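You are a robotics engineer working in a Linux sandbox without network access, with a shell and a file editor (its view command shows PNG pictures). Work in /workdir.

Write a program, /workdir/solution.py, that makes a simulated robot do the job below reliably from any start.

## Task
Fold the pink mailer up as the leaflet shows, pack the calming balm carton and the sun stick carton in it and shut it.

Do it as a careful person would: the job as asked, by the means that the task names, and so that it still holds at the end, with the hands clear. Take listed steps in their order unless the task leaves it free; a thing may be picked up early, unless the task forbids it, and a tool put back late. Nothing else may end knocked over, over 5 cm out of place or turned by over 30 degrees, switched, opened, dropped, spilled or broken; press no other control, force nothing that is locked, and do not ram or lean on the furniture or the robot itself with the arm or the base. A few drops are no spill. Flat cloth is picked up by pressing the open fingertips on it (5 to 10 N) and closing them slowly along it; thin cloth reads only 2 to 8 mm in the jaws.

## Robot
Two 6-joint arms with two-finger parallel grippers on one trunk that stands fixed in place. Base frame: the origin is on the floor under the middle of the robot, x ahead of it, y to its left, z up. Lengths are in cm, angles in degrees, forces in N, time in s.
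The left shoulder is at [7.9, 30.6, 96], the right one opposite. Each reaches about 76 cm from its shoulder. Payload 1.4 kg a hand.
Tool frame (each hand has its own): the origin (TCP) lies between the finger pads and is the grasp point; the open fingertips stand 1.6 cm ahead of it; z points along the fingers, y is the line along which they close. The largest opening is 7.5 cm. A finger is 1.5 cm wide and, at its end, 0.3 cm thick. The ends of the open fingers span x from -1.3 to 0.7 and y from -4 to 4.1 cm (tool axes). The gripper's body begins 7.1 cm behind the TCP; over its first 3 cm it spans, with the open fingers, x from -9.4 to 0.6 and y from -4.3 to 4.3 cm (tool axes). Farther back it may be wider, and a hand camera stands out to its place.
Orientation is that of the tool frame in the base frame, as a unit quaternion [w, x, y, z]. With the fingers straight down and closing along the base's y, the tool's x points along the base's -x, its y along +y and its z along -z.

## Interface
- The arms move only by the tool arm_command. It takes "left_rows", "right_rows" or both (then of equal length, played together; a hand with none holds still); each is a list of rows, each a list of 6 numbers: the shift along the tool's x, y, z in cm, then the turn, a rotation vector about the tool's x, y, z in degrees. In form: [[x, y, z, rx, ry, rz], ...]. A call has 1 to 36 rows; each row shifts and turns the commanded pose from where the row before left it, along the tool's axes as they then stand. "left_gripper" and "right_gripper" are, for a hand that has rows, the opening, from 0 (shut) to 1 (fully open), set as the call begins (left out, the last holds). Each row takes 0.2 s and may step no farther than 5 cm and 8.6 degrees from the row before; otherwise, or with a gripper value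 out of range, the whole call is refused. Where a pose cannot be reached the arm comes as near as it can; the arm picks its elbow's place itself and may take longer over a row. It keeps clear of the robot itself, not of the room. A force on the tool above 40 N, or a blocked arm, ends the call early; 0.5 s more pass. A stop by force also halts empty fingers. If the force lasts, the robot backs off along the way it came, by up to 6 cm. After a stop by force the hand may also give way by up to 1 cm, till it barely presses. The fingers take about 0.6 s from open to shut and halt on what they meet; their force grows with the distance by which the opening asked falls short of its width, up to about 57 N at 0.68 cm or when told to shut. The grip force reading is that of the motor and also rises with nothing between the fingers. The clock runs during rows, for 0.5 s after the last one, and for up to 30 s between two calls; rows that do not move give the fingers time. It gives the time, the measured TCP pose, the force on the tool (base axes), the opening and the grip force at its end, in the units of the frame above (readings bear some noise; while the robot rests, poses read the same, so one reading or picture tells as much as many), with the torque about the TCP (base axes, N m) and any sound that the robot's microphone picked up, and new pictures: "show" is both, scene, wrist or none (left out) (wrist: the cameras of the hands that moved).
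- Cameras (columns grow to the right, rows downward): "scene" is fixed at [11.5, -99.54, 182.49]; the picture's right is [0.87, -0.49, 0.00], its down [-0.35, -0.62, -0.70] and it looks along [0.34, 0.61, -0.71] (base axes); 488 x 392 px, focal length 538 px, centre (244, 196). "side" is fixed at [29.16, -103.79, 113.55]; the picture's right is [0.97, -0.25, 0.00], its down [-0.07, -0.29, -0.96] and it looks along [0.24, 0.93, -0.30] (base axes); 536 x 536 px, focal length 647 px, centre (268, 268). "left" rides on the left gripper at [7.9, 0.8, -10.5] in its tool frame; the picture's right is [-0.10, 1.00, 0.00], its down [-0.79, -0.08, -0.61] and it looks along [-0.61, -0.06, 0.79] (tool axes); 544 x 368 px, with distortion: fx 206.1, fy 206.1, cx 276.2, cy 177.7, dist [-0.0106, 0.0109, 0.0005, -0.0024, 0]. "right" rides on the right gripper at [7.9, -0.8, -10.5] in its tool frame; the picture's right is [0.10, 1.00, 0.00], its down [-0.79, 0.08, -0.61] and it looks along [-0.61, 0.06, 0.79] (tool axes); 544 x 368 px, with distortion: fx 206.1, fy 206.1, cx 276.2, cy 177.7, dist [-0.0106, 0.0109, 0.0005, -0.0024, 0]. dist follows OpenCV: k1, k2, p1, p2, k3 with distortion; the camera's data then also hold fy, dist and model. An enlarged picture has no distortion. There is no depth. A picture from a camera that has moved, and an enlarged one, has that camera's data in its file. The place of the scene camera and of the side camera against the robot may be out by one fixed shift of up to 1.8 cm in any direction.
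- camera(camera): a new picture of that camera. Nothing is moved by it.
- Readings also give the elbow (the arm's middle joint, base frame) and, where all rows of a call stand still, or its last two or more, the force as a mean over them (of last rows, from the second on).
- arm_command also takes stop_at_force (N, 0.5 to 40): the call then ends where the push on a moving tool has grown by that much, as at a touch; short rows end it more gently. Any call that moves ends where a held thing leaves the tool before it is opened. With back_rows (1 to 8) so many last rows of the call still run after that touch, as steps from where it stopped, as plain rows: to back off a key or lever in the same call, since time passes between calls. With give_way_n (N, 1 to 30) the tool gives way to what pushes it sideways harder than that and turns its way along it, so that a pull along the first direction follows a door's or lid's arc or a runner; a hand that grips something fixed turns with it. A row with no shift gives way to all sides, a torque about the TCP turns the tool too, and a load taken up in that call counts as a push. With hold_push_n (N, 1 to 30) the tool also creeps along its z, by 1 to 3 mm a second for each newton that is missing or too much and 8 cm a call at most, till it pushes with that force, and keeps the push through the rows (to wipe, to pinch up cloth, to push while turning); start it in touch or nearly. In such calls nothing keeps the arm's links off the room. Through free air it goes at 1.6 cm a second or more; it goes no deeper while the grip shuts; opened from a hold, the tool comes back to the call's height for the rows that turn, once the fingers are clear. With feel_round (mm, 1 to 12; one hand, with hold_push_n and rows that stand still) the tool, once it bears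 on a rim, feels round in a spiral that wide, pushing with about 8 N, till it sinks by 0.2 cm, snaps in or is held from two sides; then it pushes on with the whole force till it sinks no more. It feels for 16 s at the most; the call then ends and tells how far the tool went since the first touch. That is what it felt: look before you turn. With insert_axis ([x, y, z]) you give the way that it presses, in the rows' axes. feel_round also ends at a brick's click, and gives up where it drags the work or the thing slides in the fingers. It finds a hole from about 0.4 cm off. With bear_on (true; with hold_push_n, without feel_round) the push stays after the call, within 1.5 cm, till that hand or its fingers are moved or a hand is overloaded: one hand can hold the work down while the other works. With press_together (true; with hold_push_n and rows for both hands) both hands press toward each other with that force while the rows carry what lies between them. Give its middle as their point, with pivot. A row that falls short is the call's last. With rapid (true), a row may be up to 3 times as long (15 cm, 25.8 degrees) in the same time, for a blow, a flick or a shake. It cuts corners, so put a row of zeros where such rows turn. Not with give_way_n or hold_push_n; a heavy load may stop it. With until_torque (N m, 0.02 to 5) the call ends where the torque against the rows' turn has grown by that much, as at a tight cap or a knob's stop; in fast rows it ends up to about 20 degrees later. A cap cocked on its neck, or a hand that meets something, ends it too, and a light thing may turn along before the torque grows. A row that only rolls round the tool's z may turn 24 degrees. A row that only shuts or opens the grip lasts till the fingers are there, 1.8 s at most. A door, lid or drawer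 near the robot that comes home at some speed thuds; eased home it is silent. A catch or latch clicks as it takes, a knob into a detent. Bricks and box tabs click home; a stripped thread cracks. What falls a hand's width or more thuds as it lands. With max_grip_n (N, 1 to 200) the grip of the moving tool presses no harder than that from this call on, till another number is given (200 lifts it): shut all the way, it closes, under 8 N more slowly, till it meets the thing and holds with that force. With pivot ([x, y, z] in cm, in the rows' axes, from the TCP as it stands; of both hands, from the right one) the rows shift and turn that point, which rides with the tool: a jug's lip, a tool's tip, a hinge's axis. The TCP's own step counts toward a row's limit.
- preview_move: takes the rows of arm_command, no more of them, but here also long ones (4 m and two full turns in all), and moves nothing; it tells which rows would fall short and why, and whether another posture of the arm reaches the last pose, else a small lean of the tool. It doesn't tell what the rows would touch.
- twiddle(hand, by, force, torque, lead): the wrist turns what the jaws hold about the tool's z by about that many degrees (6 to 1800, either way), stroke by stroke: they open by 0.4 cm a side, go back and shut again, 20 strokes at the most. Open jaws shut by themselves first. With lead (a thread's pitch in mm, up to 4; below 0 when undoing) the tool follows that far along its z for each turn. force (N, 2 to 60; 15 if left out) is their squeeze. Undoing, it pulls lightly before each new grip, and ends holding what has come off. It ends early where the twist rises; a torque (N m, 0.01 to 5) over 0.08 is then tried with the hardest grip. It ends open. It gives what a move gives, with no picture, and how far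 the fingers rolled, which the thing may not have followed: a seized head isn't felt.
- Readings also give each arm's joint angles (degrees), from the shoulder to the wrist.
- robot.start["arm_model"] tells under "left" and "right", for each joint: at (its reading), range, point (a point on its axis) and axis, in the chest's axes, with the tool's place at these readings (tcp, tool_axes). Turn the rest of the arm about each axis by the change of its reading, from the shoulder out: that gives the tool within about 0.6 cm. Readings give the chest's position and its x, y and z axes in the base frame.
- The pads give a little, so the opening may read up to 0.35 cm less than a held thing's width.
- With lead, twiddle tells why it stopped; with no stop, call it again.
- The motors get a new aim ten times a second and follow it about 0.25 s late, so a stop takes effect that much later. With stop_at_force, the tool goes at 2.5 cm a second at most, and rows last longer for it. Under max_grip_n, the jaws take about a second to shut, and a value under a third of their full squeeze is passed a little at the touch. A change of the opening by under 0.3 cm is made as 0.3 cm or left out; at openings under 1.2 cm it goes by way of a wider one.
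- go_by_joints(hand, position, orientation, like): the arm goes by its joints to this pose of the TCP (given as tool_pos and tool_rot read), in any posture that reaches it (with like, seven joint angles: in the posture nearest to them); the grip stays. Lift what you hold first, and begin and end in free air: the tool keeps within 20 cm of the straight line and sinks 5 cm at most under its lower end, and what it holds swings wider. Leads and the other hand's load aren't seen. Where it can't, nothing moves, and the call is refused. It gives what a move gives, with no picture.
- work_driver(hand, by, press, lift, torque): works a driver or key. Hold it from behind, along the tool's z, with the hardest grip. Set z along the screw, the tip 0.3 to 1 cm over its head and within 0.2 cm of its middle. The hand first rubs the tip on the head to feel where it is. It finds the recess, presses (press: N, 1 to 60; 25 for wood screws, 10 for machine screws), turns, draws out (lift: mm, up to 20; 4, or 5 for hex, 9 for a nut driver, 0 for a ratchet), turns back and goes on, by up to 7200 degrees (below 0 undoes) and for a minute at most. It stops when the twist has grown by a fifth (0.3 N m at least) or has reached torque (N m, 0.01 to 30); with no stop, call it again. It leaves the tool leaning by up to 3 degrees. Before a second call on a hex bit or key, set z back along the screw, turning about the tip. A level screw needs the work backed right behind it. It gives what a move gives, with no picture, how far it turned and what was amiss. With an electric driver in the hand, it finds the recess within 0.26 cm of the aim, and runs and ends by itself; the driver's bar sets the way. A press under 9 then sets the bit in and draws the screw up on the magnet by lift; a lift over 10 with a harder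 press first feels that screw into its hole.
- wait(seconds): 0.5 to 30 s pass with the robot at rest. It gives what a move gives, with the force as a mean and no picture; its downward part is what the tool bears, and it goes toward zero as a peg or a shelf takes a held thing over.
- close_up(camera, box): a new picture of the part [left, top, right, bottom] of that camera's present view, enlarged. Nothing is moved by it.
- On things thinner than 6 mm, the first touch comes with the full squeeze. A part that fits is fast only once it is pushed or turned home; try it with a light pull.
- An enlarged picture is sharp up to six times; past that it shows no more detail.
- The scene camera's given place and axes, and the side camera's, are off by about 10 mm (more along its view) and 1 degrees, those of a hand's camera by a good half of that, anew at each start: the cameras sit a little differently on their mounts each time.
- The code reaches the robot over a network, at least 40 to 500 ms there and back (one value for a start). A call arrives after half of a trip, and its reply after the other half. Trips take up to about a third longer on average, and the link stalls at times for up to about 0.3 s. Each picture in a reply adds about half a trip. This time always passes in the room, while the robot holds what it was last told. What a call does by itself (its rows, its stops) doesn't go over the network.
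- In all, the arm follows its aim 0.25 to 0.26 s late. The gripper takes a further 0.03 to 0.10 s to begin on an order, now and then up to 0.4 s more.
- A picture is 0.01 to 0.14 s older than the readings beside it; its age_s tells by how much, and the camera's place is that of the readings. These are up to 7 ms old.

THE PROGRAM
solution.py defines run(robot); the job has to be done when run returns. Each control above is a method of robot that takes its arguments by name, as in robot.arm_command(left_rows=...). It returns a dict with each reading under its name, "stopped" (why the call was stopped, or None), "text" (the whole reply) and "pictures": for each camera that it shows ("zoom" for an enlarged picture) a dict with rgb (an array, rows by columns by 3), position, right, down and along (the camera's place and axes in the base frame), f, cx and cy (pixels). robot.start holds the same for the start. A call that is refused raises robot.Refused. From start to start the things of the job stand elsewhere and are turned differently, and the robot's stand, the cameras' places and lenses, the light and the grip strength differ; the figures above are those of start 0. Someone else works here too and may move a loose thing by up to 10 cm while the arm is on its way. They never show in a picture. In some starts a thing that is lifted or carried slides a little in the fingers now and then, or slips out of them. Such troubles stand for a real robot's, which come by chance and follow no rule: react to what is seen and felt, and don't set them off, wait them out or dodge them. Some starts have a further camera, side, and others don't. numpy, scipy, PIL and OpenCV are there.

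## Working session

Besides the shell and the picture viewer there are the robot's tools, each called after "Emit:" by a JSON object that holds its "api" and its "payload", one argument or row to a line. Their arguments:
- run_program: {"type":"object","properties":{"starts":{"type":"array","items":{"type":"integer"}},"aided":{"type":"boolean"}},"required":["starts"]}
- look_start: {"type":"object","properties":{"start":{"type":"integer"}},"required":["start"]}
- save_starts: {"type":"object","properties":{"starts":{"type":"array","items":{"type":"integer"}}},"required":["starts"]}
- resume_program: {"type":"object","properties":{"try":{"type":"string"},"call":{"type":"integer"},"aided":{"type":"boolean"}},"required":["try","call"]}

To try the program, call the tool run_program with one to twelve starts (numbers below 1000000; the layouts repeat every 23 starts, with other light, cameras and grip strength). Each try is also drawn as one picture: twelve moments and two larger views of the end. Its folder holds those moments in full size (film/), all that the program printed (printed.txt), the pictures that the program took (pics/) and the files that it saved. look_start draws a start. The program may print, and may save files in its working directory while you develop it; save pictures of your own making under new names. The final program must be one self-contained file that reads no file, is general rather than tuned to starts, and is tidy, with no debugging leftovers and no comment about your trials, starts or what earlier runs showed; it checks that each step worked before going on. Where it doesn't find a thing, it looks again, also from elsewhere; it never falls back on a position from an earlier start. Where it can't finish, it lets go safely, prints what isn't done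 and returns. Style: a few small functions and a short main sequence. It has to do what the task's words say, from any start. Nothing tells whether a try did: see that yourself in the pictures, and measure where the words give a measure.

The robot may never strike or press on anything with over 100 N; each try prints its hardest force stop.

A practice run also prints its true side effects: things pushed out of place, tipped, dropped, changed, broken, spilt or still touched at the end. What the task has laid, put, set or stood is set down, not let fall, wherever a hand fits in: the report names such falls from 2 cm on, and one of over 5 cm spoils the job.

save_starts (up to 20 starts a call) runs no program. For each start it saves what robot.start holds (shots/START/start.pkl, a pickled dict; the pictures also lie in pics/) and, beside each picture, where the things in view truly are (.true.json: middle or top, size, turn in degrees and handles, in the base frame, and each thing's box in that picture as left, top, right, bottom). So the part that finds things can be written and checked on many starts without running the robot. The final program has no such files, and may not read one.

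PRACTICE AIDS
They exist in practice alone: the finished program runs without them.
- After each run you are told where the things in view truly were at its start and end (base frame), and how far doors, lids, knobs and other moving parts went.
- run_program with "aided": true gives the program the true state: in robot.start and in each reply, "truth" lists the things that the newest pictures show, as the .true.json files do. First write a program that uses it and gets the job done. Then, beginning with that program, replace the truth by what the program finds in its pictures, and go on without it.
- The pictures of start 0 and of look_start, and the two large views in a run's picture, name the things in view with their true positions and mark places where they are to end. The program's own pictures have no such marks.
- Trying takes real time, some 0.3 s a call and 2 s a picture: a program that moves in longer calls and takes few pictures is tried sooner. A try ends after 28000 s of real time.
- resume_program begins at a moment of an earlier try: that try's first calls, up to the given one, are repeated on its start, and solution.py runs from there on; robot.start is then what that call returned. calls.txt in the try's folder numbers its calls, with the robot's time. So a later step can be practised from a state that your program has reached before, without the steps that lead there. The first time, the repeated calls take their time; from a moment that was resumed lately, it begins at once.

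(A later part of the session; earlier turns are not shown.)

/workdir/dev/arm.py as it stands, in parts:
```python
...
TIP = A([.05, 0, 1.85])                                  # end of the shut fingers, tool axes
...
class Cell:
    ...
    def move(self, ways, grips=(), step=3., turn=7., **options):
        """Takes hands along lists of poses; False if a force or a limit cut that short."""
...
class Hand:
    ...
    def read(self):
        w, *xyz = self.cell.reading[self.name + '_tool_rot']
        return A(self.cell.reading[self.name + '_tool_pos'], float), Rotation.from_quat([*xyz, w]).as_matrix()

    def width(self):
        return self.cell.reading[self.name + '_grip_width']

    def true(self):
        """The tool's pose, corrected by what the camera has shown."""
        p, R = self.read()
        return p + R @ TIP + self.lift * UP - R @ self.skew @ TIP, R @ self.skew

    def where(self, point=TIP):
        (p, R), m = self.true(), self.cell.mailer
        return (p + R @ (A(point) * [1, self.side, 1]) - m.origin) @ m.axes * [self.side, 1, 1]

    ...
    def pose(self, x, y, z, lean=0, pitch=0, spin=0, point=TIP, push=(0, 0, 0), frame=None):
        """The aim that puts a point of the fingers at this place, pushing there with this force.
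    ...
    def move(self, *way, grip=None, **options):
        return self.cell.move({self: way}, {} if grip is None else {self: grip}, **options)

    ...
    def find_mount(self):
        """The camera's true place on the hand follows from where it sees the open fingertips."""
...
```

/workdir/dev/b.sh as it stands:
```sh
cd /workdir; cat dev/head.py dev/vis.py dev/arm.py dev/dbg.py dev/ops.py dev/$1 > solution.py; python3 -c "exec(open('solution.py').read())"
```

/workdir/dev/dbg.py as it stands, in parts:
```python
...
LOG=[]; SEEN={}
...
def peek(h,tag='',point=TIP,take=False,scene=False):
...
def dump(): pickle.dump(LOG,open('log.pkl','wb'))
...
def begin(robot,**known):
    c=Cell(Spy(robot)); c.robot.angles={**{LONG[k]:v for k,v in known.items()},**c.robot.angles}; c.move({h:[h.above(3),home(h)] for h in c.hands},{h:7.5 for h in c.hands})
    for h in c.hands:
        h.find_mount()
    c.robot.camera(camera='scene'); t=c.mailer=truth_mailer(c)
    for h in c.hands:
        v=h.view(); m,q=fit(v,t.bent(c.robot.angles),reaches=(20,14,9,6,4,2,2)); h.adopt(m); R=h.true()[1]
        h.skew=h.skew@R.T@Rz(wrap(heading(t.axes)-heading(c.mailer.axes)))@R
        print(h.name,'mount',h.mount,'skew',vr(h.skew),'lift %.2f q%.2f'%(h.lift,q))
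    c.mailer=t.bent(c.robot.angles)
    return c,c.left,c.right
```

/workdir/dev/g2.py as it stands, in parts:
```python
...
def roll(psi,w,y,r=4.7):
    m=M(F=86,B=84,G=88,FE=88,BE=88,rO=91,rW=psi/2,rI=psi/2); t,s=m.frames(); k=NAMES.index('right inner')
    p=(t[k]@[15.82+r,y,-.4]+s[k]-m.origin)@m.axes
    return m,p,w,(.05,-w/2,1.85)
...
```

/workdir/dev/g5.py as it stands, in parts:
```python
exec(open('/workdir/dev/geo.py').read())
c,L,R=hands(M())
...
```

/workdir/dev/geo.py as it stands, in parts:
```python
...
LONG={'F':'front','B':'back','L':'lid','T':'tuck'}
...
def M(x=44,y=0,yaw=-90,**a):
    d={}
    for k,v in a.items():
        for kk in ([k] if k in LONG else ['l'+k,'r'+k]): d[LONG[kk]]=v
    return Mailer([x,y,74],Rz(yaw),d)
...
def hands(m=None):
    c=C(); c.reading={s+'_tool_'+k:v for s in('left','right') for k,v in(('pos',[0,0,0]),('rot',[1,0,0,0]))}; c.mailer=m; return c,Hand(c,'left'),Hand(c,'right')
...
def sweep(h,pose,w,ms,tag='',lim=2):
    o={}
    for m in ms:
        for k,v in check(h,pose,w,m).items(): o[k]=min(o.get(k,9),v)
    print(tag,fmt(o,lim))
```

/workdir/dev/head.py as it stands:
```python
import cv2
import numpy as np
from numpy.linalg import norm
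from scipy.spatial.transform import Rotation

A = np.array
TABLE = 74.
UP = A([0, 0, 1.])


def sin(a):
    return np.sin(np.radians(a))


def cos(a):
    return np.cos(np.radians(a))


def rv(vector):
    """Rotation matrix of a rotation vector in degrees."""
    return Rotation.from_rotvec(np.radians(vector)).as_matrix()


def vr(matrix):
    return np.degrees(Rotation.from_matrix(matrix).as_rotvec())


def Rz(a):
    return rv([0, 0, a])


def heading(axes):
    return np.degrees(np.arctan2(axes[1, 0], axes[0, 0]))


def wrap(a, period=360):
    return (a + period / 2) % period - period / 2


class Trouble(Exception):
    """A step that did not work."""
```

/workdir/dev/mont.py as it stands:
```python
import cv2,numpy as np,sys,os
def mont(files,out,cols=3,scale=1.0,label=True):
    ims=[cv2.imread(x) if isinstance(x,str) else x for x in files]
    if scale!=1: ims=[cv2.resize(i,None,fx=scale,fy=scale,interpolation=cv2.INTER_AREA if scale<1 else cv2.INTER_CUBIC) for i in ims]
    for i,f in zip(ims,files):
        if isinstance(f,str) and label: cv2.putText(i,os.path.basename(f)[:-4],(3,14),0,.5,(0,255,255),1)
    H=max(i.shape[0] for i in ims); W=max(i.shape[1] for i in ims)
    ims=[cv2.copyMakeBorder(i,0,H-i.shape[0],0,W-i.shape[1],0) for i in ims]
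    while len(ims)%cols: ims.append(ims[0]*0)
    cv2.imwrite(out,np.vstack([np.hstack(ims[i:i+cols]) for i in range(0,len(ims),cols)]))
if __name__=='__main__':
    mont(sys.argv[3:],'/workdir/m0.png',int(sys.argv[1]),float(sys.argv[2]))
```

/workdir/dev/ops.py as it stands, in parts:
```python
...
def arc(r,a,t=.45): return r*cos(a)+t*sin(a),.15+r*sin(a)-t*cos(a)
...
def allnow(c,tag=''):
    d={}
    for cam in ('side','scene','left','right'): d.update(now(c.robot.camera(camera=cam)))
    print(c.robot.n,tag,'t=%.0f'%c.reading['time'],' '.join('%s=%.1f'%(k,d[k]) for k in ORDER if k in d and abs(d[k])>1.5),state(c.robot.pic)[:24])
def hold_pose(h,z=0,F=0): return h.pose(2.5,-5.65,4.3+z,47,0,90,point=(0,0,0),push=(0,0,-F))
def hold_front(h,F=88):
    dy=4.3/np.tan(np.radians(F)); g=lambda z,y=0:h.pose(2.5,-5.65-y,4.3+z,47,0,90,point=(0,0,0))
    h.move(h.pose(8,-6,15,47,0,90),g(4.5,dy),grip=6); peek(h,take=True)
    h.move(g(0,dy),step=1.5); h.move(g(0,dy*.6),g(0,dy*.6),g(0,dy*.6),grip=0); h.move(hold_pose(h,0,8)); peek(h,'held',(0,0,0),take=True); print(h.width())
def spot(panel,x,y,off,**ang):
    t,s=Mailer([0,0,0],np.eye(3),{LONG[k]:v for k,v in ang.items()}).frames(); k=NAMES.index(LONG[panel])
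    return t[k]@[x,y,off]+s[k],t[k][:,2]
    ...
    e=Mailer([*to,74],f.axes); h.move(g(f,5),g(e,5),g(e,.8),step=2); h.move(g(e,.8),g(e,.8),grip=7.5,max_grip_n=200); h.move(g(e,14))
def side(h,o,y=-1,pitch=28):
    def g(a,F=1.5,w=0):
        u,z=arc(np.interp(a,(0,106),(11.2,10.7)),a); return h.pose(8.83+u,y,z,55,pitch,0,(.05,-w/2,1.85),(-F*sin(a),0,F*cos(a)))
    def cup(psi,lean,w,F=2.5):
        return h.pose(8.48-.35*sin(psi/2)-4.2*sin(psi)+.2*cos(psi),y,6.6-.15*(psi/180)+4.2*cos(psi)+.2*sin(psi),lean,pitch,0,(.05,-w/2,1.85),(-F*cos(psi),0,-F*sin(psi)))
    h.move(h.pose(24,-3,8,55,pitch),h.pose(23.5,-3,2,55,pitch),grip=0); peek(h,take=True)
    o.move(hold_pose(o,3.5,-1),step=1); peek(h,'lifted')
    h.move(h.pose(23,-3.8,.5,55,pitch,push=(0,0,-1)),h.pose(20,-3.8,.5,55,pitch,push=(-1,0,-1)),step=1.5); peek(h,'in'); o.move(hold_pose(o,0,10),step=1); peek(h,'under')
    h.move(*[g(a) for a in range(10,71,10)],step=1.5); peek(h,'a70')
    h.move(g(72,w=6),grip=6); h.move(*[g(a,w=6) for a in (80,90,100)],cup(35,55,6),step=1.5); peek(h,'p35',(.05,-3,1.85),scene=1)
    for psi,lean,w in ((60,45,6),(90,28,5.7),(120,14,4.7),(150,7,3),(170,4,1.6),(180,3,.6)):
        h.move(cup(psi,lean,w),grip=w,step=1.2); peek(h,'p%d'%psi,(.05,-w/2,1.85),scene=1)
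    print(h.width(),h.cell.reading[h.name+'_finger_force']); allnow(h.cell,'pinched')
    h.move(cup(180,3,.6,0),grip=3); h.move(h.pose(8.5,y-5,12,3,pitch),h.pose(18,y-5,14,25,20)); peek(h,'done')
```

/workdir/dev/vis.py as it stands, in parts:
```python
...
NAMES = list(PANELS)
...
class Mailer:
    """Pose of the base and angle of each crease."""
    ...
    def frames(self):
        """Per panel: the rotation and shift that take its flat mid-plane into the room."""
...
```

Emit:
{"api": "resume_program", "payload": {
  "try": "040_start21",
  "call": 196,
  "aided": true
}}

```text
start 21: the program ran to its end; ended at 394 s after 99 calls; force stops 0; side effects: care box front is still touched; picture: runs/043_start21/film.png
truly, at the start (base frame, cm): pink mailer middle [33.1, 8.2, 74.1], turned -102.0 degrees; calming balm carton middle [50.4, 34.7, 74.9], turned -177.0 degrees; pink mailer inside top [33.5, 8.1, 74.3], turned -102.0 degrees; sun stick carton middle [37.8, -24.7, 74.9], turned 82.0 degrees; pink mailer right wall top middle [29.8, -7.0, 74.1], turned to 0.0 degrees (shut 90.0, open 0.0); pink mailer right outer wall middle [30.6, -3.6, 74.1], turned to -0.0 degrees (shut 90.0, open 0.0); pink mailer right inner wall middle [29.1, -10.3, 74.1], turned to 0.0 degrees (shut 90.0, open 0.0); pink mailer right front ear middle [22.3, -0.7, 74.1], turned to -0.0 degrees (shut 90.0, open 0.0); pink mailer right back ear middle [39.2, -4.4, 74.1], turned to 0.0 degrees (shut 90.0, open 0.0); pink mailer front wall middle [24.6, 10.0, 74.1], turned to 0.0 degrees (shut 90.0, open 0.0); pink mailer back wall middle [41.7, 6.3, 74.1], turned to -0.0 degrees (shut 90.0, open 0.0); pink mailer right lid wing middle [48.1, -5.4, 74.1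], turned to 0.0 degrees (shut 90.0, open 0.0); pink mailer lid middle [50.2, 4.4, 74.1], turned to -0.0 degrees (shut 90.0, open 0.0); pink mailer left front ear middle [27.0, 20.8, 74.1], turned to -0.0 degrees (shut 90.0, open 0.0); pink mailer left outer wall middle [35.7, 19.9, 74.1], turned to -0.0 degrees (shut 90.0, open 0.0); pink mailer left back ear middle [43.9, 17.1, 74.1], turned to 0.0 degrees (shut 90.0, open 0.0)
truly, at the end (base frame, cm): pink mailer middle [44.9, 1.7, 74.2], turned -97.0 degrees; calming balm carton middle [42.0, 45.7, 74.9], turned -177.0 degrees; pink mailer inside top [45.2, 1.6, 74.3], turned -97.0 degrees; sun stick carton middle [32.8, -42.0, 74.9], turned 82.0 degrees; pink mailer front wall middle [39.3, 2.4, 77.3], turned to 91.8 degrees (shut 90.0, open 0.0); pink mailer left front ear middle [40.7, 13.3, 77.2], turned to -1.0 degrees (shut 90.0, open 0.0); pink mailer right front ear middle [40.7, -6.4, 77.1], turned to 89.0 degrees (shut 90.0, open 0.0); pink mailer right inner wall middle [42.9, -13.4, 82.0], turned to 1.2 degrees (shut 90.0, open 0.0); pink mailer left outer wall middle [46.4, 13.6, 74.2], turned to 0.2 degrees (shut 90.0, open 0.0); pink mailer back wall middle [52.1, 0.7, 76.9], turned to 58.6 degrees (shut 90.0, open 0.0); pink mailer right wall top middle [43.2, -11.3, 79.3], turned to 1.1 degrees (shut 90.0, open 0.0); pink mailer right outer wall middle [43.4, -9.1, 76.6], turned to 50.2 degrees (shut 90.0, open 0.0); pink mailer left wall top middle [46.9, 17.0, 74.2], turned to -0.0 degrees (shut 90.0, open 0.0); pink mailer left back ear middle [53.5, 11.6, 76.7], turned to -1.3 degrees (shut 90.0, open 0.0); pink mailer right back ear middle [48.8, -8.0, 78.0], turned to 76.4 degrees (shut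 90.0, open 0.0); pink mailer left inner wall middle [47.3, 20.4, 74.2], turned to -0.0 degrees (shut 90.0, open 0.0)
truly, parts that move: pink mailer right wall top turns from 90 (shut) to 0 (open) degrees: 0 at the start, 0 to 9.7 on the way, 1.1 at the end; pink mailer right outer wall turns from 90 (shut) to 0 (open) degrees: -0 at the start, -0 to 91.1 on the way, 50.2 at the end; pink mailer right inner wall turns from 90 (shut) to 0 (open) degrees: 0 at the start, 0 to 7.7 on the way, 1.2 at the end; pink mailer right front ear turns from 90 (shut) to 0 (open) degrees: -0 at the start, -1 to 167.9 on the way, 89 at the end; pink mailer right back ear turns from 90 (shut) to 0 (open) degrees: 0 at the start, 0 to 147.4 on the way, 76.4 at the end; pink mailer front wall turns from 90 (shut) to 0 (open) degrees: 0 at the start, 0 to 92.2 on the way, 91.8 at the end; pink mailer back wall turns from 90 (shut) to 0 (open) degrees: -0 at the start, -0 to 78.7 on the way, 58.6 at the end; pink mailer right lid wing turns from 90 (shut) to 0 (open) degrees: 0 at the start, 0 to 88.9 on the way, 88.9 at the end
left mount [-0.7 -0.3  1.3] skew [-1.9 -0.4  2.9] lift 0.19 q0.80
right mount [-0.  -0.4  1.9] skew [0.9 0.  3.4] lift 0.29 q0.85
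{'name': 'sun stick carton', 'centre': [37.8, -24.7, 74.9], 'size': [3.6, 7.5, 1.9], 'yaw': 82.0, 'tilt': 0, 'foot_top_z': [74.0, 75.9]}
3.5
{'name': 'calming balm carton', 'centre': [50.4, 34.7, 74.9], 'size': [4.2, 9.0, 1.9], 'yaw': -177.0, 'tilt': 0, 'foot_top_z': [74.0, 75.9]}
4.12
27 held l [2.67 -5.3 5.26] read [ 2.5 -5.9  4.9] F [ 3 -3 14] q0.7 # M44.4,0.7 y-100 t0 F=91 B=73 rBE=1
0.25
33 e90 r [9.40 2.6 2.81] read [9.1 2.4 3. ] F [1 0 1] q0.8 # B=78 rBE=86
35 e160 r [5.95 5.4 2.89] read [5.7 4.9 2.9] F [ 2 -2  1] q0.5 # B=57 rBE=147
37 rest r [14.27 2.4 9.98] read [14.3  2.4 10.2] F [-1  1 -1] q0.9 # rBE=76
42 e90 r [9.16 -2.8 2.13] read [ 9.2 -2.8  2.3] F [ 3 -2  1] q0.7 # rFE=83
44 e160 r [5.67 -4.1 1.89] read [ 5.6 -4.2  2.1] F [2 4 1] q0.7 # rFE=168
46 rest r [14.08 -2.3 8.81] read [14.4 -2.1  8.8] F [ 0  1 -1] q0.8 # rFE=89
49 nudged r [7.42 3.6 3.48] read [7.1 4.3 3.5] F [ 1  1 -1] q0.8 # M44.7,0.9 y-98 t0 B=59 rBE=116
52 after r [19.73 0.2 10.09] read [20.   1.5  9.8] F [ 0  2 -1] q0.8 # B=57 rBE=76
56  t=357 F=91.0 B=56.8 rG=88.9 rFE=89.0 rBE=76.4 # 
resume 56
60 lifted r [23.60 -4.2 0.51] read [23.3 -4.1  2.4] F [1 0 0] q0.7 # M44.7,1.1 y-99 t11 F=80
62 in r [20.44 -3.7 -1.58] read [20.7 -4.2  0.4] F [ 6 -1  4] q0.5 # M44.8,1.2 y-99 t10 B=58 rO=2
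64 under r [21.81 -4.2 0.41] read [20.4 -4.4  0.4] F [2 0 1] q0.8 # M44.6,1.7 y-99 t0 F=92 rO=4 rW=3 rI=3
66 a70 r [14.44 -2.0 10.03] read [12.9 -1.4 10.3] F [ 0  2 -2] q0.8 # M44.9,1.8 y-97 t0 rO=56 rW=8 rI=8
69 p35 r [8.29 -2.0 9.37] read [ 6.6 -1.6  9.6] F [3 0 3] q0.9 # rFE=90 rBE=91 rO=90
72 p60 r [8.86 -1.4 7.31] read [ 7.  -1.1  7.6] F [ 7 -1  2] q0.8 # rFE=96 rI=2
75 p90 r [8.45 -1.4 7.28] read [ 6.9 -1.1  7.3] F [ 8 -4 16] q0.6 # rFE=112 rBE=92 rW=10
78 p120 r [8.79 -1.4 7.23] read [ 7.  -1.1  7.2] F [ 5 -7 20] q0.7 # rFE=113
81 p150 r [9.30 -1.3 5.85] read [ 7.6 -0.9  5.9] F [ 2 -6 16] q0.8 # rFE=90 rBE=90 rW=0 rI=1
84 p170 r [9.24 -1.3 5.92] read [ 7.7 -0.8  5.9] F [ 0 -3 20] q0.7 # rFE=92 rW=2
87 p180 r [8.97 -1.3 5.99] read [ 7.7 -0.7  6. ] F [ 1 -7 21] q0.8 # rFE=90
0.7 0.5
92 pinched t=387 F=91.7 B=58.6 rG=88.9 rFE=90.1 rBE=90.1 rO=90.4 # 
95 done r [19.40 -6.8 13.97] read [18.3 -6.1 14. ] F [-1  2  0] q0.9 # rFE=89 rBE=76 rO=50
99  t=392 F=91.8 B=58.6 rFE=89.0 rBE=76.4 rO=50.2 #
```

```bash
cd /workdir
python3 - <<'E'
s=open('/workdir/dev/ops.py').read()
a=s.index('def side(')
s=s[:a]+'''def follow(h,way,tag='',limit=16,off=None,look=(),tol=.5,tries=2):
    """way: (at, orient, push, point, grip)"""
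    off=np.zeros(3) if off is None else off
    for i,(at,o,push,point,w) in enumerate(way):
        for k in range(tries):
            h.move(h.pose(*(A(at)+off),*o,point=point,push=push),step=1.5,grip=w)
            f=A(h.cell.reading[h.name+'_ft_force'])@h.cell.mailer.axes*[h.side,1,1]; err=A(at)-h.where(point)+.08*A(push)
            if norm(f)>limit: break
            off=off+.7*err; off*=min(1,3.5/max(norm(off),1e-6))
            if norm(err)<tol: break
        if i in look or i-len(way) in look: peek(h,tag+str(i),point,take=True); print('     want',A(at),'off',off)
        if norm(f)>limit: print('limit',i,f); break
    return off
def nudge(h,B):
    def g(a,x=6.8,F=0,d=-.6):
        p,n=spot('B',x,5.65+4.3,d,B=a); return h.pose(*p,55,-12,push=F*n)
    h.move(h.pose(17,6,8,55,0),g(B,13,0,-2.2),g(B,6.8,0,-2.2),step=2); h.move(*[g(a,F=3) for a in np.linspace(B,96,5)],step=.7); peek(h,'nudged')
    h.move(g(70),step=.4); h.move(g(70,14,0,-1.5),h.pose(20,2,10,50,10),step=2); peek(h,'after')
def side(h,o,y=-1,pitch=28):
    def g(a,F=1.5):
        u,z=arc(11.6,a); return (8.83+u,y,z),(55,pitch,0),(-F*sin(a),0,F*cos(a)),TIP,0
    def cup(psi,lean,w,F=2.5,r=5.):
        return (8.83-.69*sin(psi/2)-r*sin(psi)+.2*cos(psi),y,6.45+.69*cos(psi/2)+r*cos(psi)+.2*sin(psi)),(lean,pitch,0),(-F*cos(psi),0,-F*sin(psi)),(.05,w/2,1.85),w
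    h.move(h.pose(25,-3.8,8,55,pitch),h.pose(24,-3.8,2,55,pitch),grip=0); peek(h,take=True)
    p,R=o.aim; o.move((p+7.5*UP,R),step=1); peek(h,'lifted')
    h.move(h.pose(23.5,-3.8,.9,55,pitch),h.pose(20,-3.8,.9,55,pitch,push=(-1,0,0)),step=1.5); o.move((p,R),step=1); peek(h,'under',take=True)
    follow(h,[g(a) for a in (20,45,70,88)],'a',look=(-1,),tries=1)
    off=follow(h,[cup(*k) for k in ((10,55,3),(25,55,6),(42,52,7.4),(60,45,7.4),(75,38,7.4),(90,28,7.4),(105,20,6.8),(120,14,6),(135,10,5),(150,6,3.8))],'p',look=(1,3,5,7,9))
    P=(0,0,1.85)
    h.move(h.pose(8.48,y,2.3,0,pitch,point=P),h.pose(8.48,y,2.3,0,pitch,point=P),grip=0,max_grip_n=30); peek(h,'pinch',P,scene=1); print(h.width())
    h.move(h.pose(8.48,y,2.3,0,pitch,point=P,push=(0,0,-8)),max_grip_n=200,grip=0); allnow(h.cell,'pinched'); print(h.width())
    h.move(h.pose(8.48,y,2.3,0,pitch,point=P),grip=3); h.move(h.pose(8.5,y-5,12,3,pitch),h.pose(18,y-5,14,25,20)); peek(h,'done')
'''
open('/workdir/dev/ops.py','w').write(s)
E
cat > dev/e22.py <<'E'
def run(robot):
    c,L,R=begin(robot,F=68,B=57,L=-20,lG=86,rG=89,rFE=89,rBE=76)
    hold_front(L,68); R.move(R.pose(20,0,14,45,20)); peek(R,take=True)
    nudge(R,57); print('resume',c.robot.n); side(R,L); allnow(c)
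    dump()
E
sh dev/b.sh e22.py
```

```text
(no output)
```

Emit:
{"api": "resume_program", "payload": {
  "try": "043_start21",
  "call": 242,
  "aided": true
}}

```text
start 21: the program ran to its end; ended at 417 s after 65 calls; force stops 1, the hardest at 40 N; side effects: care box is still touched; care box front is still touched; picture: runs/044_start21/film.png
truly, at the start (base frame, cm): pink mailer middle [33.1, 8.2, 74.1], turned -102.0 degrees; calming balm carton middle [50.4, 34.7, 74.9], turned -177.0 degrees; pink mailer inside top [33.5, 8.1, 74.3], turned -102.0 degrees; sun stick carton middle [37.8, -24.7, 74.9], turned 82.0 degrees; pink mailer right wall top middle [29.8, -7.0, 74.1], turned to 0.0 degrees (shut 90.0, open 0.0); pink mailer right outer wall middle [30.6, -3.6, 74.1], turned to -0.0 degrees (shut 90.0, open 0.0); pink mailer right inner wall middle [29.1, -10.3, 74.1], turned to 0.0 degrees (shut 90.0, open 0.0); pink mailer right front ear middle [22.3, -0.7, 74.1], turned to -0.0 degrees (shut 90.0, open 0.0); pink mailer right back ear middle [39.2, -4.4, 74.1], turned to 0.0 degrees (shut 90.0, open 0.0); pink mailer front wall middle [24.6, 10.0, 74.1], turned to 0.0 degrees (shut 90.0, open 0.0); pink mailer back wall middle [41.7, 6.3, 74.1], turned to -0.0 degrees (shut 90.0, open 0.0); pink mailer right lid wing middle [48.1, -5.4, 74.1], turned to 0.0 degrees (shut 90.0, open 0.0); pink mailer lid middle [50.2, 4.4, 74.1], turned to -0.0 degrees (shut 90.0, open 0.0); pink mailer left front ear middle [27.0, 20.8, 74.1], turned to -0.0 degrees (shut 90.0, open 0.0); pink mailer left outer wall middle [35.7, 19.9, 74.1], turned to -0.0 degrees (shut 90.0, open 0.0); pink mailer left back ear middle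 [43.9, 17.1, 74.1], turned to 0.0 degrees (shut 90.0, open 0.0)
truly, at the end (base frame, cm): pink mailer middle [44.2, -0.3, 74.7], turned -101.0 degrees; calming balm carton middle [42.0, 45.7, 74.9], turned -177.0 degrees; pink mailer inside top [44.6, -0.3, 74.9], turned -101.0 degrees; sun stick carton middle [32.8, -42.0, 74.9], turned 82.0 degrees; pink mailer front wall middle [38.8, 0.9, 77.9], turned to 90.6 degrees (shut 90.0, open 0.0); pink mailer left front ear middle [40.8, 11.7, 77.3], turned to -1.0 degrees (shut 90.0, open 0.0); pink mailer right inner wall middle [42.4, -10.0, 82.5], turned to 66.0 degrees (shut 90.0, open 0.0); pink mailer left outer wall middle [46.5, 11.5, 74.3], turned to 2.3 degrees (shut 90.0, open 0.0); pink mailer right wall top middle [41.9, -12.6, 80.6], turned to 28.8 degrees (shut 90.0, open 0.0); pink mailer right front ear middle [39.6, -7.9, 78.2], turned to 89.0 degrees (shut 90.0, open 0.0); pink mailer right outer wall middle [42.2, -10.8, 77.7], turned to 51.6 degrees (shut 90.0, open 0.0); pink mailer left wall top middle [47.2, 14.9, 74.2], turned to 1.3 degrees (shut 90.0, open 0.0); pink mailer back wall middle [51.3, -1.5, 77.4], turned to 62.4 degrees (shut 90.0, open 0.0); pink mailer right back ear middle [47.4, -10.0, 78.9], turned to 76.3 degrees (shut 90.0, open 0.0); pink mailer left back ear middle [53.3, 9.3, 76.7], turned to -1.1 degrees (shut 90.0, open 0.0); pink mailer left inner wall middle [47.9, 18.3, 74.4], turned to 1.3 degrees (shut 90.0, open 0.0)
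truly, parts that move: pink mailer right wall top turns from 90 (shut) to 0 (open) degrees: 0 at the start, -0.1 to 59.8 on the way, 28.8 at the end; pink mailer right outer wall turns from 90 (shut) to 0 (open) degrees: -0 at the start, -0 to 90.4 on the way, 51.6 at the end; pink mailer right inner wall turns from 90 (shut) to 0 (open) degrees: 0 at the start, 0 to 112.8 on the way, 66 at the end; pink mailer right front ear turns from 90 (shut) to 0 (open) degrees: -0 at the start, -1 to 167.9 on the way, 89 at the end; pink mailer right back ear turns from 90 (shut) to 0 (open) degrees: 0 at the start, 0 to 147.4 on the way, 76.3 at the end; pink mailer front wall turns from 90 (shut) to 0 (open) degrees: 0 at the start, 0 to 92.4 on the way, 90.6 at the end; pink mailer back wall turns from 90 (shut) to 0 (open) degrees: -0 at the start, -0 to 78.7 on the way, 62.4 at the end; pink mailer right lid wing turns from 90 (shut) to 0 (open) degrees: 0 at the start, 0 to 99.2 on the way, 90.9 at the end
left mount [-1.1 -0.2  3. ] skew [-2.1 -0.7  2.3] lift 1.68 q0.80
right mount [-0.1 -0.4  1.8] skew [0.7 0.6 3.2] lift 0.28 q0.77
8 not adopted q0.11
12 held l [3.86 -5.9 3.46] read [ 3.9 -5.8  3.5] F [ 6 -4 23] q0.0 # M44.5,0.3 y-99 t0 F=92 B=59 L=-20
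12 not adopted q0.00
0.2
  !! 15 stopped in row 12 (right hand): the force on the tool passed its limit at 40 N (the readings are fro []
17 nudged r [7.88 3.7 3.70] read [6.7 4.1 3.8] F [ 0  1 -1] q0.8 # M45.1,1.0 y-98 t0 B=57 rG=91
20 after r [20.36 1.1 9.83] read [19.7  2.   9.9] F [ 0  2 -1] q0.8 # 
resume 20
24 lifted r [23.86 -4.4 1.72] read [24.1 -4.1  2.3] F [0 0 0] q0.1 # M43.0,1.1 y-99 t34 F=59
27 under r [20.81 -2.2 0.96] read [20.2 -3.3  1. ] F [1 1 1] q0.8 # M44.1,0.8 y-100 t1 F=92 B=58 rO=8 rW=5 rI=5
32 a3 r [9.73 -2.2 11.46] read [ 9.7 -1.1 11.8] F [ 2  1 -1] q0.9 # M44.7,0.7 y-99 t1 F=91 rBE=84 rO=81 rW=8 rI=7
     want [ 9.7 -1.  11.7] off [-0.   0.2  0.1]
35 p1 r [6.52 -1.2 11.87] read [ 6.5 -1.3 11.7] F [ 2 -1  2] q0.8 # rFE=90 rBE=91 rO=90 rW=15 rI=13
     want [ 6.7 -1.  11.7] off [ 0.   0.3 -0.3]
38 p3 r [4.02 -1.1 9.37] read [ 4.1 -1.1  9.3] F [0 1 1] q0.7 # rBE=95 rW=50 rI=14
     want [ 4.3 -1.   9.7] off [ 0.1  0.5 -0.3]
41 p5 r [3.53 -1.1 6.66] read [ 3.6 -1.1  6.6] F [ 1 -2  3] q0.7 # rBE=97 rW=51 rI=46
     want [ 3.3 -1.   7.1] off [-0.1  0.7  0.2]
45 p7 r [3.84 -0.6 4.19] read [ 4.  -0.6  4.2] F [-2  2  1] q0.8 # B=60 rBE=88 rO=87 rW=35 rI=90
     want [ 3.8 -1.   4.5] off [ 0.2 -0.3 -0.5]
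50 p9 r [5.27 -0.4 3.24] read [ 5.2 -0.5  3.1] F [ 1 -2 13] q0.8 # M44.7,0.6 y-99 t0 rBE=90 rO=90 rW=29 rI=109
     want [ 5.5 -1.   2.4] off [ 1.2 -1.4 -2.1]
52 pinch r [7.07 -0.2 3.00] read [ 7.1 -0.4  3.2] F [ 3 -1  2] q0.8 # M44.7,0.5 y-100 t0 B=61 rI=110
3.95
58 pinched t=411 F=91.5 B=61.8 rG=90.9 rFE=89.7 rBE=90.5 rO=90.2 rW=30.3 rI=112.7 # rW=30 rI=113
3.6
  !! 60 stopped in row 5 (right hand): the held thing left the tool; the commanded pose is now the measured  []
61 done r [9.77 -5.6 11.06] read [10.1 -6.  12.1] F [-1  0  0] q0.8 # M44.2,-0.3 y-101 t3 B=62 rFE=89 rBE=76 lO=2 lW=1 lI=1 rO=52 rW=29 rI=66
65  t=415 F=90.6 B=62.4 rFE=89.0 rBE=76.3 lO=2.3 rO=51.6 rW=28.8 rI=66.0 #
```

```bash
cd /workdir && cat > dev/g6.py <<'E'
exec(open('/workdir/dev/geo.py').read())
def spot(panel,x,y,off,**ang):
    t,s=Mailer([0,0,0],np.eye(3),{LONG[k]:v for k,v in ang.items()}).frames(); k=NAMES.index(LONG[panel])
    return t[k]@[x,y,off]+s[k],t[k][:,2]
c,L,R=hands(M())
for o in ((55,-12),(55,0),(48,0),(45,-8),(40,0)):
  for a,x,d in ((57,13,-2),(57,6.8,-2),(57,6.8,-.6),(95,6.8,-.6)):
    sweep(R,R.pose(*spot('B',x,5.65+4.8,d,B=a)[0],*o),0,[M(F=90,B=a,L=-20,G=88,rBE=76,rFE=89)],(o,a,x,d))
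E
python3 dev/g6.py; ls runs/044_start21/pics | head -12 | tr '\n' ' '; f=$(ls runs/044_start21/pics/*_left.png | head -1); g=$(ls runs/044_start21/pics/*_right.png | head -1); python3 dev/mont.py 2 1 $f $g
```

```text
((55, -12), 57, 13, -2) reach:-2.2 q4:1.2
((55, -12), 57, 6.8, -2) reach:-1.5 B:0.6 rBE:0.7 L:0.9 rG:1.0
((55, -12), 57, 6.8, -0.6) B:-0.7 rBE:-0.7 reach:-0.3 L:0.3 rG:0.5
((55, -12), 95, 6.8, -0.6) B:-0.0 rBE:0.0 L:0.2 rG:0.5
((55, 0), 57, 13, -2) reach:1.5
((55, 0), 57, 6.8, -2) B:0.2 rBE:0.4 rG:0.9 L:0.9
((55, 0), 57, 6.8, -0.6) B:-0.7 rBE:-0.7 L:0.2 rG:0.3
((55, 0), 95, 6.8, -0.6) B:-0.3 rBE:-0.0 L:0.2 rG:0.3
((48, 0), 57, 13, -2) reach:1.6
((48, 0), 57, 6.8, -2) B:0.2 rBE:0.3 L:0.5 rG:0.6 reach:1.8
((48, 0), 57, 6.8, -0.6) B:-0.7 rBE:-0.7 L:-0.0 rG:0.2
((48, 0), 95, 6.8, -0.6) B:-0.3 rBE:-0.0 L:0.0 rG:0.2
((45, -8), 57, 13, -2) reach:-1.2 q4:1.8
((45, -8), 57, 6.8, -2) reach:-1.2 B:0.3 L:0.4 rG:0.5 rBE:0.5
((45, -8), 57, 6.8, -0.6) B:-0.7 rBE:-0.5 L:-0.0 reach:0.0 rG:0.2
((45, -8), 95, 6.8, -0.6) B:-0.0 rBE:0.0 L:0.2 rG:0.2
((40, 0), 57, 13, -2) reach:1.5
((40, 0), 57, 6.8, -2) B:0.2 L:0.2 rG:0.2 rBE:0.3 reach:1.2 T:1.9
((40, 0), 57, 6.8, -0.6) B:-0.7 L:-0.3 rBE:-0.3 rG:-0.0
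((40, 0), 95, 6.8, -0.6) B:-0.3 L:-0.0 rG:-0.0 rBE:0.0
287_right.json 287_right.png 289_left.json 289_left.png 290_right.json 290_right.png 291_scene.json 291_scene.png 292_left.json 292_left.png 293_right.json 293_right.png 
```

View /workdir/m0.png

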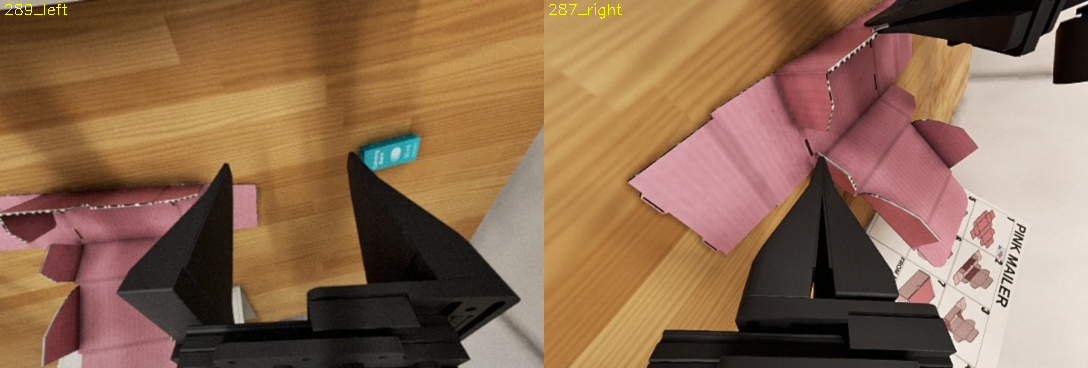

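```bash
cd /workdir
python3 - <<'E'
s=open('/workdir/dev/dbg.py').read()
s=s.replace("        h.find_mount()\n","        h.find_mount()\n        if abs(c.robot.start['chest position'][0])<9 and MOUNT: h.mount=A(MOUNT[h.name])\n").replace("LOG=[];","MOUNT={'left':(-.7,-.3,1.35),'right':(-.05,-.4,1.85)}; LOG=[];")
s=s.replace("if abs(c.robot.start['chest position'][0])<9 and MOUNT","if MOUNT")
open('/workdir/dev/dbg.py','w').write(s)
s=open('/workdir/dev/ops.py').read()
s=s.replace("h.move(hold_pose(h,0,8)); peek(h,'held'","m=h.cell.mailer; h.cell.mailer=Mailer([40,0,74],Rz(-90),m.angles); h.move(hold_pose(h,0,1),step=1.5); h.move(hold_pose(h,0,8)); peek(h,'held'")
s=s.replace("p,n=spot('B',x,5.65+4.3,d,B=a); return h.pose(*p,55,-12,push=F*n)","p,n=spot('B',x,5.65+4.6,d,B=a); return h.pose(*p,52,-3,push=F*n)")
s=s.replace("p+7.5*UP","p+6*UP")
open('/workdir/dev/ops.py','w').write(s)
E
sh dev/b.sh e22.py
```

```text
(no output)
```

Emit:
{"api": "resume_program", "payload": {
  "try": "043_start21",
  "call": 242,
  "aided": true
}}

```text
start 21: the program ran to its end; ended at 419 s after 67 calls; force stops 0; side effects: care box is still touched; care box front is still touched; picture: runs/045_start21/film.png
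truly, at the start (base frame, cm): pink mailer middle [33.1, 8.2, 74.1], turned -102.0 degrees; calming balm carton middle [50.4, 34.7, 74.9], turned -177.0 degrees; pink mailer inside top [33.5, 8.1, 74.3], turned -102.0 degrees; sun stick carton middle [37.8, -24.7, 74.9], turned 82.0 degrees; pink mailer right wall top middle [29.8, -7.0, 74.1], turned to 0.0 degrees (shut 90.0, open 0.0); pink mailer right outer wall middle [30.6, -3.6, 74.1], turned to -0.0 degrees (shut 90.0, open 0.0); pink mailer right inner wall middle [29.1, -10.3, 74.1], turned to 0.0 degrees (shut 90.0, open 0.0); pink mailer right front ear middle [22.3, -0.7, 74.1], turned to -0.0 degrees (shut 90.0, open 0.0); pink mailer right back ear middle [39.2, -4.4, 74.1], turned to 0.0 degrees (shut 90.0, open 0.0); pink mailer front wall middle [24.6, 10.0, 74.1], turned to 0.0 degrees (shut 90.0, open 0.0); pink mailer back wall middle [41.7, 6.3, 74.1], turned to -0.0 degrees (shut 90.0, open 0.0); pink mailer right lid wing middle [48.1, -5.4, 74.1], turned to 0.0 degrees (shut 90.0, open 0.0); pink mailer lid middle [50.2, 4.4, 74.1], turned to -0.0 degrees (shut 90.0, open 0.0); pink mailer left front ear middle [27.0, 20.8, 74.1], turned to -0.0 degrees (shut 90.0, open 0.0); pink mailer left outer wall middle [35.7, 19.9, 74.1], turned to -0.0 degrees (shut 90.0, open 0.0); pink mailer left back ear middle [43.9, 17.1, 74.1], turned to 0.0 degrees (shut 90.0, open 0.0)
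truly, at the end (base frame, cm): pink mailer middle [39.0, 1.2, 74.1], turned -88.0 degrees; calming balm carton middle [42.0, 45.7, 74.9], turned -177.0 degrees; pink mailer inside top [39.4, 1.2, 74.3], turned -88.0 degrees; sun stick carton middle [32.8, -42.0, 74.9], turned 82.0 degrees; pink mailer front wall middle [33.4, 1.0, 77.3], turned to 92.4 degrees (shut 90.0, open 0.0); pink mailer left front ear middle [33.1, 12.0, 77.2], turned to -1.1 degrees (shut 90.0, open 0.0); pink mailer left outer wall middle [38.6, 13.2, 74.2], turned to 0.2 degrees (shut 90.0, open 0.0); pink mailer right front ear middle [36.2, -7.2, 77.1], turned to 94.3 degrees (shut 90.0, open 0.0); pink mailer left wall top middle [38.5, 16.7, 74.2], turned to -0.0 degrees (shut 90.0, open 0.0); pink mailer back wall middle [45.7, 1.4, 77.1], turned to 68.9 degrees (shut 90.0, open 0.0); pink mailer left back ear middle [45.4, 12.4, 76.9], turned to -1.2 degrees (shut 90.0, open 0.0); pink mailer right inner wall middle [39.5, -17.7, 74.3], turned to 0.0 degrees (shut 90.0, open 0.0); pink mailer left inner wall middle [38.4, 20.1, 74.2], turned to -0.0 degrees (shut 90.0, open 0.0); pink mailer right wall top middle [39.4, -14.3, 74.2], turned to -0.0 degrees (shut 90.0, open 0.0); pink mailer right back ear middle [43.7, -7.8, 77.8], turned to 76.3 degrees (shut 90.0, open 0.0); pink mailer right outer wall middle [39.3, -10.8, 74.2], turned to 0.7 degrees (shut 90.0, open 0.0)
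truly, parts that move: pink mailer right wall top turns from 90 (shut) to 0 (open) degrees: 0 at the start, 0 to 0 on the way, -0 at the end; pink mailer right outer wall turns from 90 (shut) to 0 (open) degrees: -0 at the start, -0 to 4.1 on the way, 0.7 at the end; pink mailer right inner wall turns from 90 (shut) to 0 (open) degrees: 0 at the start, 0 to 0 on the way, 0 at the end; pink mailer right front ear turns from 90 (shut) to 0 (open) degrees: -0 at the start, -0 to 94.3 on the way, 94.3 at the end; pink mailer right back ear turns from 90 (shut) to 0 (open) degrees: 0 at the start, 0 to 83.4 on the way, 76.3 at the end; pink mailer front wall turns from 90 (shut) to 0 (open) degrees: 0 at the start, 0 to 92.4 on the way, 92.4 at the end; pink mailer back wall turns from 90 (shut) to 0 (open) degrees: -0 at the start, -0 to 92.5 on the way, 68.9 at the end; pink mailer right lid wing turns from 90 (shut) to 0 (open) degrees: 0 at the start, 0 to 88.9 on the way, 71.2 at the end
left mount [-0.7 -0.3  1.4] skew [-2.  -0.8  2.5] lift 0.25 q0.75
right mount [-0.1 -0.4  1.9] skew [0.7 0.6 3.3] lift 0.32 q0.79
13 held l [4.28 -5.7 2.04] read [ 3.8 -4.2  1.7] F [ 4  1 20] q0.7 # M42.1,-0.1 y-90 t0 F=86 B=60
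0.2
18 nudged r [7.29 5.7 4.03] read [6.6 5.2 5.1] F [2 5 1] q0.8 # M42.1,0.0 y-89 t5 F=91 B=92 L=-12 rG=89 lO=1
21 after r [19.81 1.8 10.02] read [19.8  2.2 10.1] F [0 2 0] q0.7 # M42.2,0.0 y-89 t0 F=86 B=78
resume 21
25 lifted r [24.26 -4.1 0.59] read [23.9 -3.4  2.2] F [0 0 1] q0.1 # M37.3,2.6 y-88 t6 F=92 B=75 rO=4
28 under r [19.83 -1.5 1.32] read [19.7 -3.8  1.1] F [ 0 -1  1] q0.2 # M38.7,1.4 y-89 t0 rO=1
28 not adopted q0.24
33 a3 r [9.71 -0.9 11.57] read [ 9.6 -1.3 11.5] F [ 0  1 -1] q0.0 # 
33 not adopted q0.04
     want [ 9.7 -1.  11.7] off [ 0.3  0.1 -0.4]
37 p1 r [6.38 -0.8 11.64] read [ 6.7 -1.1 11.5] F [ 1 -2  1] q0.1 # M38.8,1.4 y-88 t0 
37 not adopted q0.07
     want [ 6.7 -1.  11.7] off [ 0.3  0.5 -0.4]
41 p3 r [4.51 -0.4 8.51] read [ 4.3 -1.2  9.2] F [ 0 -1 -1] q0.1 # L=-18
41 not adopted q0.08
     want [ 4.3 -1.   9.7] off [-0.2  0.7  0.6]
45 p5 r [3.34 -1.5 6.81] read [ 3.4 -1.   6.9] F [ 1 -1 -1] q0.1 # 
45 not adopted q0.08
     want [ 3.3 -1.   7.1] off [-0.7  1.   1.1]
49 p7 r [5.52 0.1 5.13] read [ 4.2 -0.8  4.3] F [0 0 0] q0.2 # B=73
49 not adopted q0.19
     want [ 3.8 -1.   4.5] off [-1.3  0.8  0.9]
52 p9 r [6.27 -0.6 3.83] read [ 5.9 -0.7  2.5] F [ 2 -3  0] q0.2 # B=70 rG=86
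52 not adopted q0.25
     want [ 5.5 -1.   2.4] off [-1.7  0.6  0.7]
54 pinch r [7.68 -1.2 3.42] read [ 7.8 -1.2  2.5] F [-2  0  0] q0.2 # rG=71 rFE=91 rBE=79
0.4
60 pinched t=413 F=92.4 B=68.9 rG=71.2 rFE=94.1 rBE=83.4 # rFE=94 rBE=83
0.28
63 done r [19.74 -6.6 13.85] read [18.1 -5.9 14. ] F [-1  1 -1] q0.1 # rBE=76
67  t=417 F=92.4 B=68.9 rFE=94.3 rBE=76.3 #
```

```bash
cd /workdir
python3 - <<'E'
import json,glob
for s in range(23):
    d={}
    for f in glob.glob('/workdir/shots/%d/pics/*.true.json'%s):
        j=json.load(open(f))
        for t in (j if isinstance(j,list) else j.get('things')): d[t['name']]=t
    g=lambda n:'(%.0f,%.0f|%.0f)'%(*d[n]['centre'][:2],d[n]['yaw']) if n in d else '-'
    print(s,g('pink mailer'),g('calming balm carton'),g('sun stick carton'),end=' ;; ' if s%2==0 else '\n')
print(); print([k for k in d if 'mailer ' not in k])
E
```

```text
0 (47,-18|-102) (67,6|-125) (57,-44|-177) ;; 1 (51,-15|-16) (48,24|-126) (55,-44|-178)
2 (42,3|-139) (40,27|79) (49,-42|-174) ;; 3 (42,8|-155) (61,44|-21) (28,-12|-175)
4 (46,9|-5) (32,40|-28) (55,-21|-112) ;; 5 (47,16|-56) (41,47|-137) (51,-9|66)
6 (33,-3|-94) (49,18|89) (48,-26|-84) ;; 7 (51,-10|158) (61,24|162) (44,-45|-150)
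8 (40,7|-107) (56,38|-48) (53,-23|-118) ;; 9 (46,5|-170) (27,30|-114) (32,-22|-153)
10 (48,-1|-46) (50,36|-91) (48,-31|12) ;; 11 (46,-6|-165) (54,27|-15) (31,-30|38)
12 (36,10|-95) (51,35|-69) (46,-22|49) ;; 13 (38,-7|-104) (44,22|158) (54,-30|46)
14 (48,2|27) (48,36|-109) (40,-37|-160) ;; 15 (36,8|-95) (44,43|-148) (66,-13|64)
16 (42,1|-85) (47,34|-32) (62,-39|4) ;; 17 (49,-10|19) (31,25|-146) (44,-37|50)
18 (34,-6|-137) (33,39|3) (31,-31|64) ;; 19 (53,-2|67) (37,27|88) (39,-30|70)
20 (55,12|146) (54,36|-167) (68,-31|-123) ;; 21 (33,8|-102) (50,35|-177) (38,-25|82)
22 (52,-2|73) (38,39|-156) (30,-26|-155) ;; 
['pink mailer', 'calming balm carton', 'sun stick carton']
```

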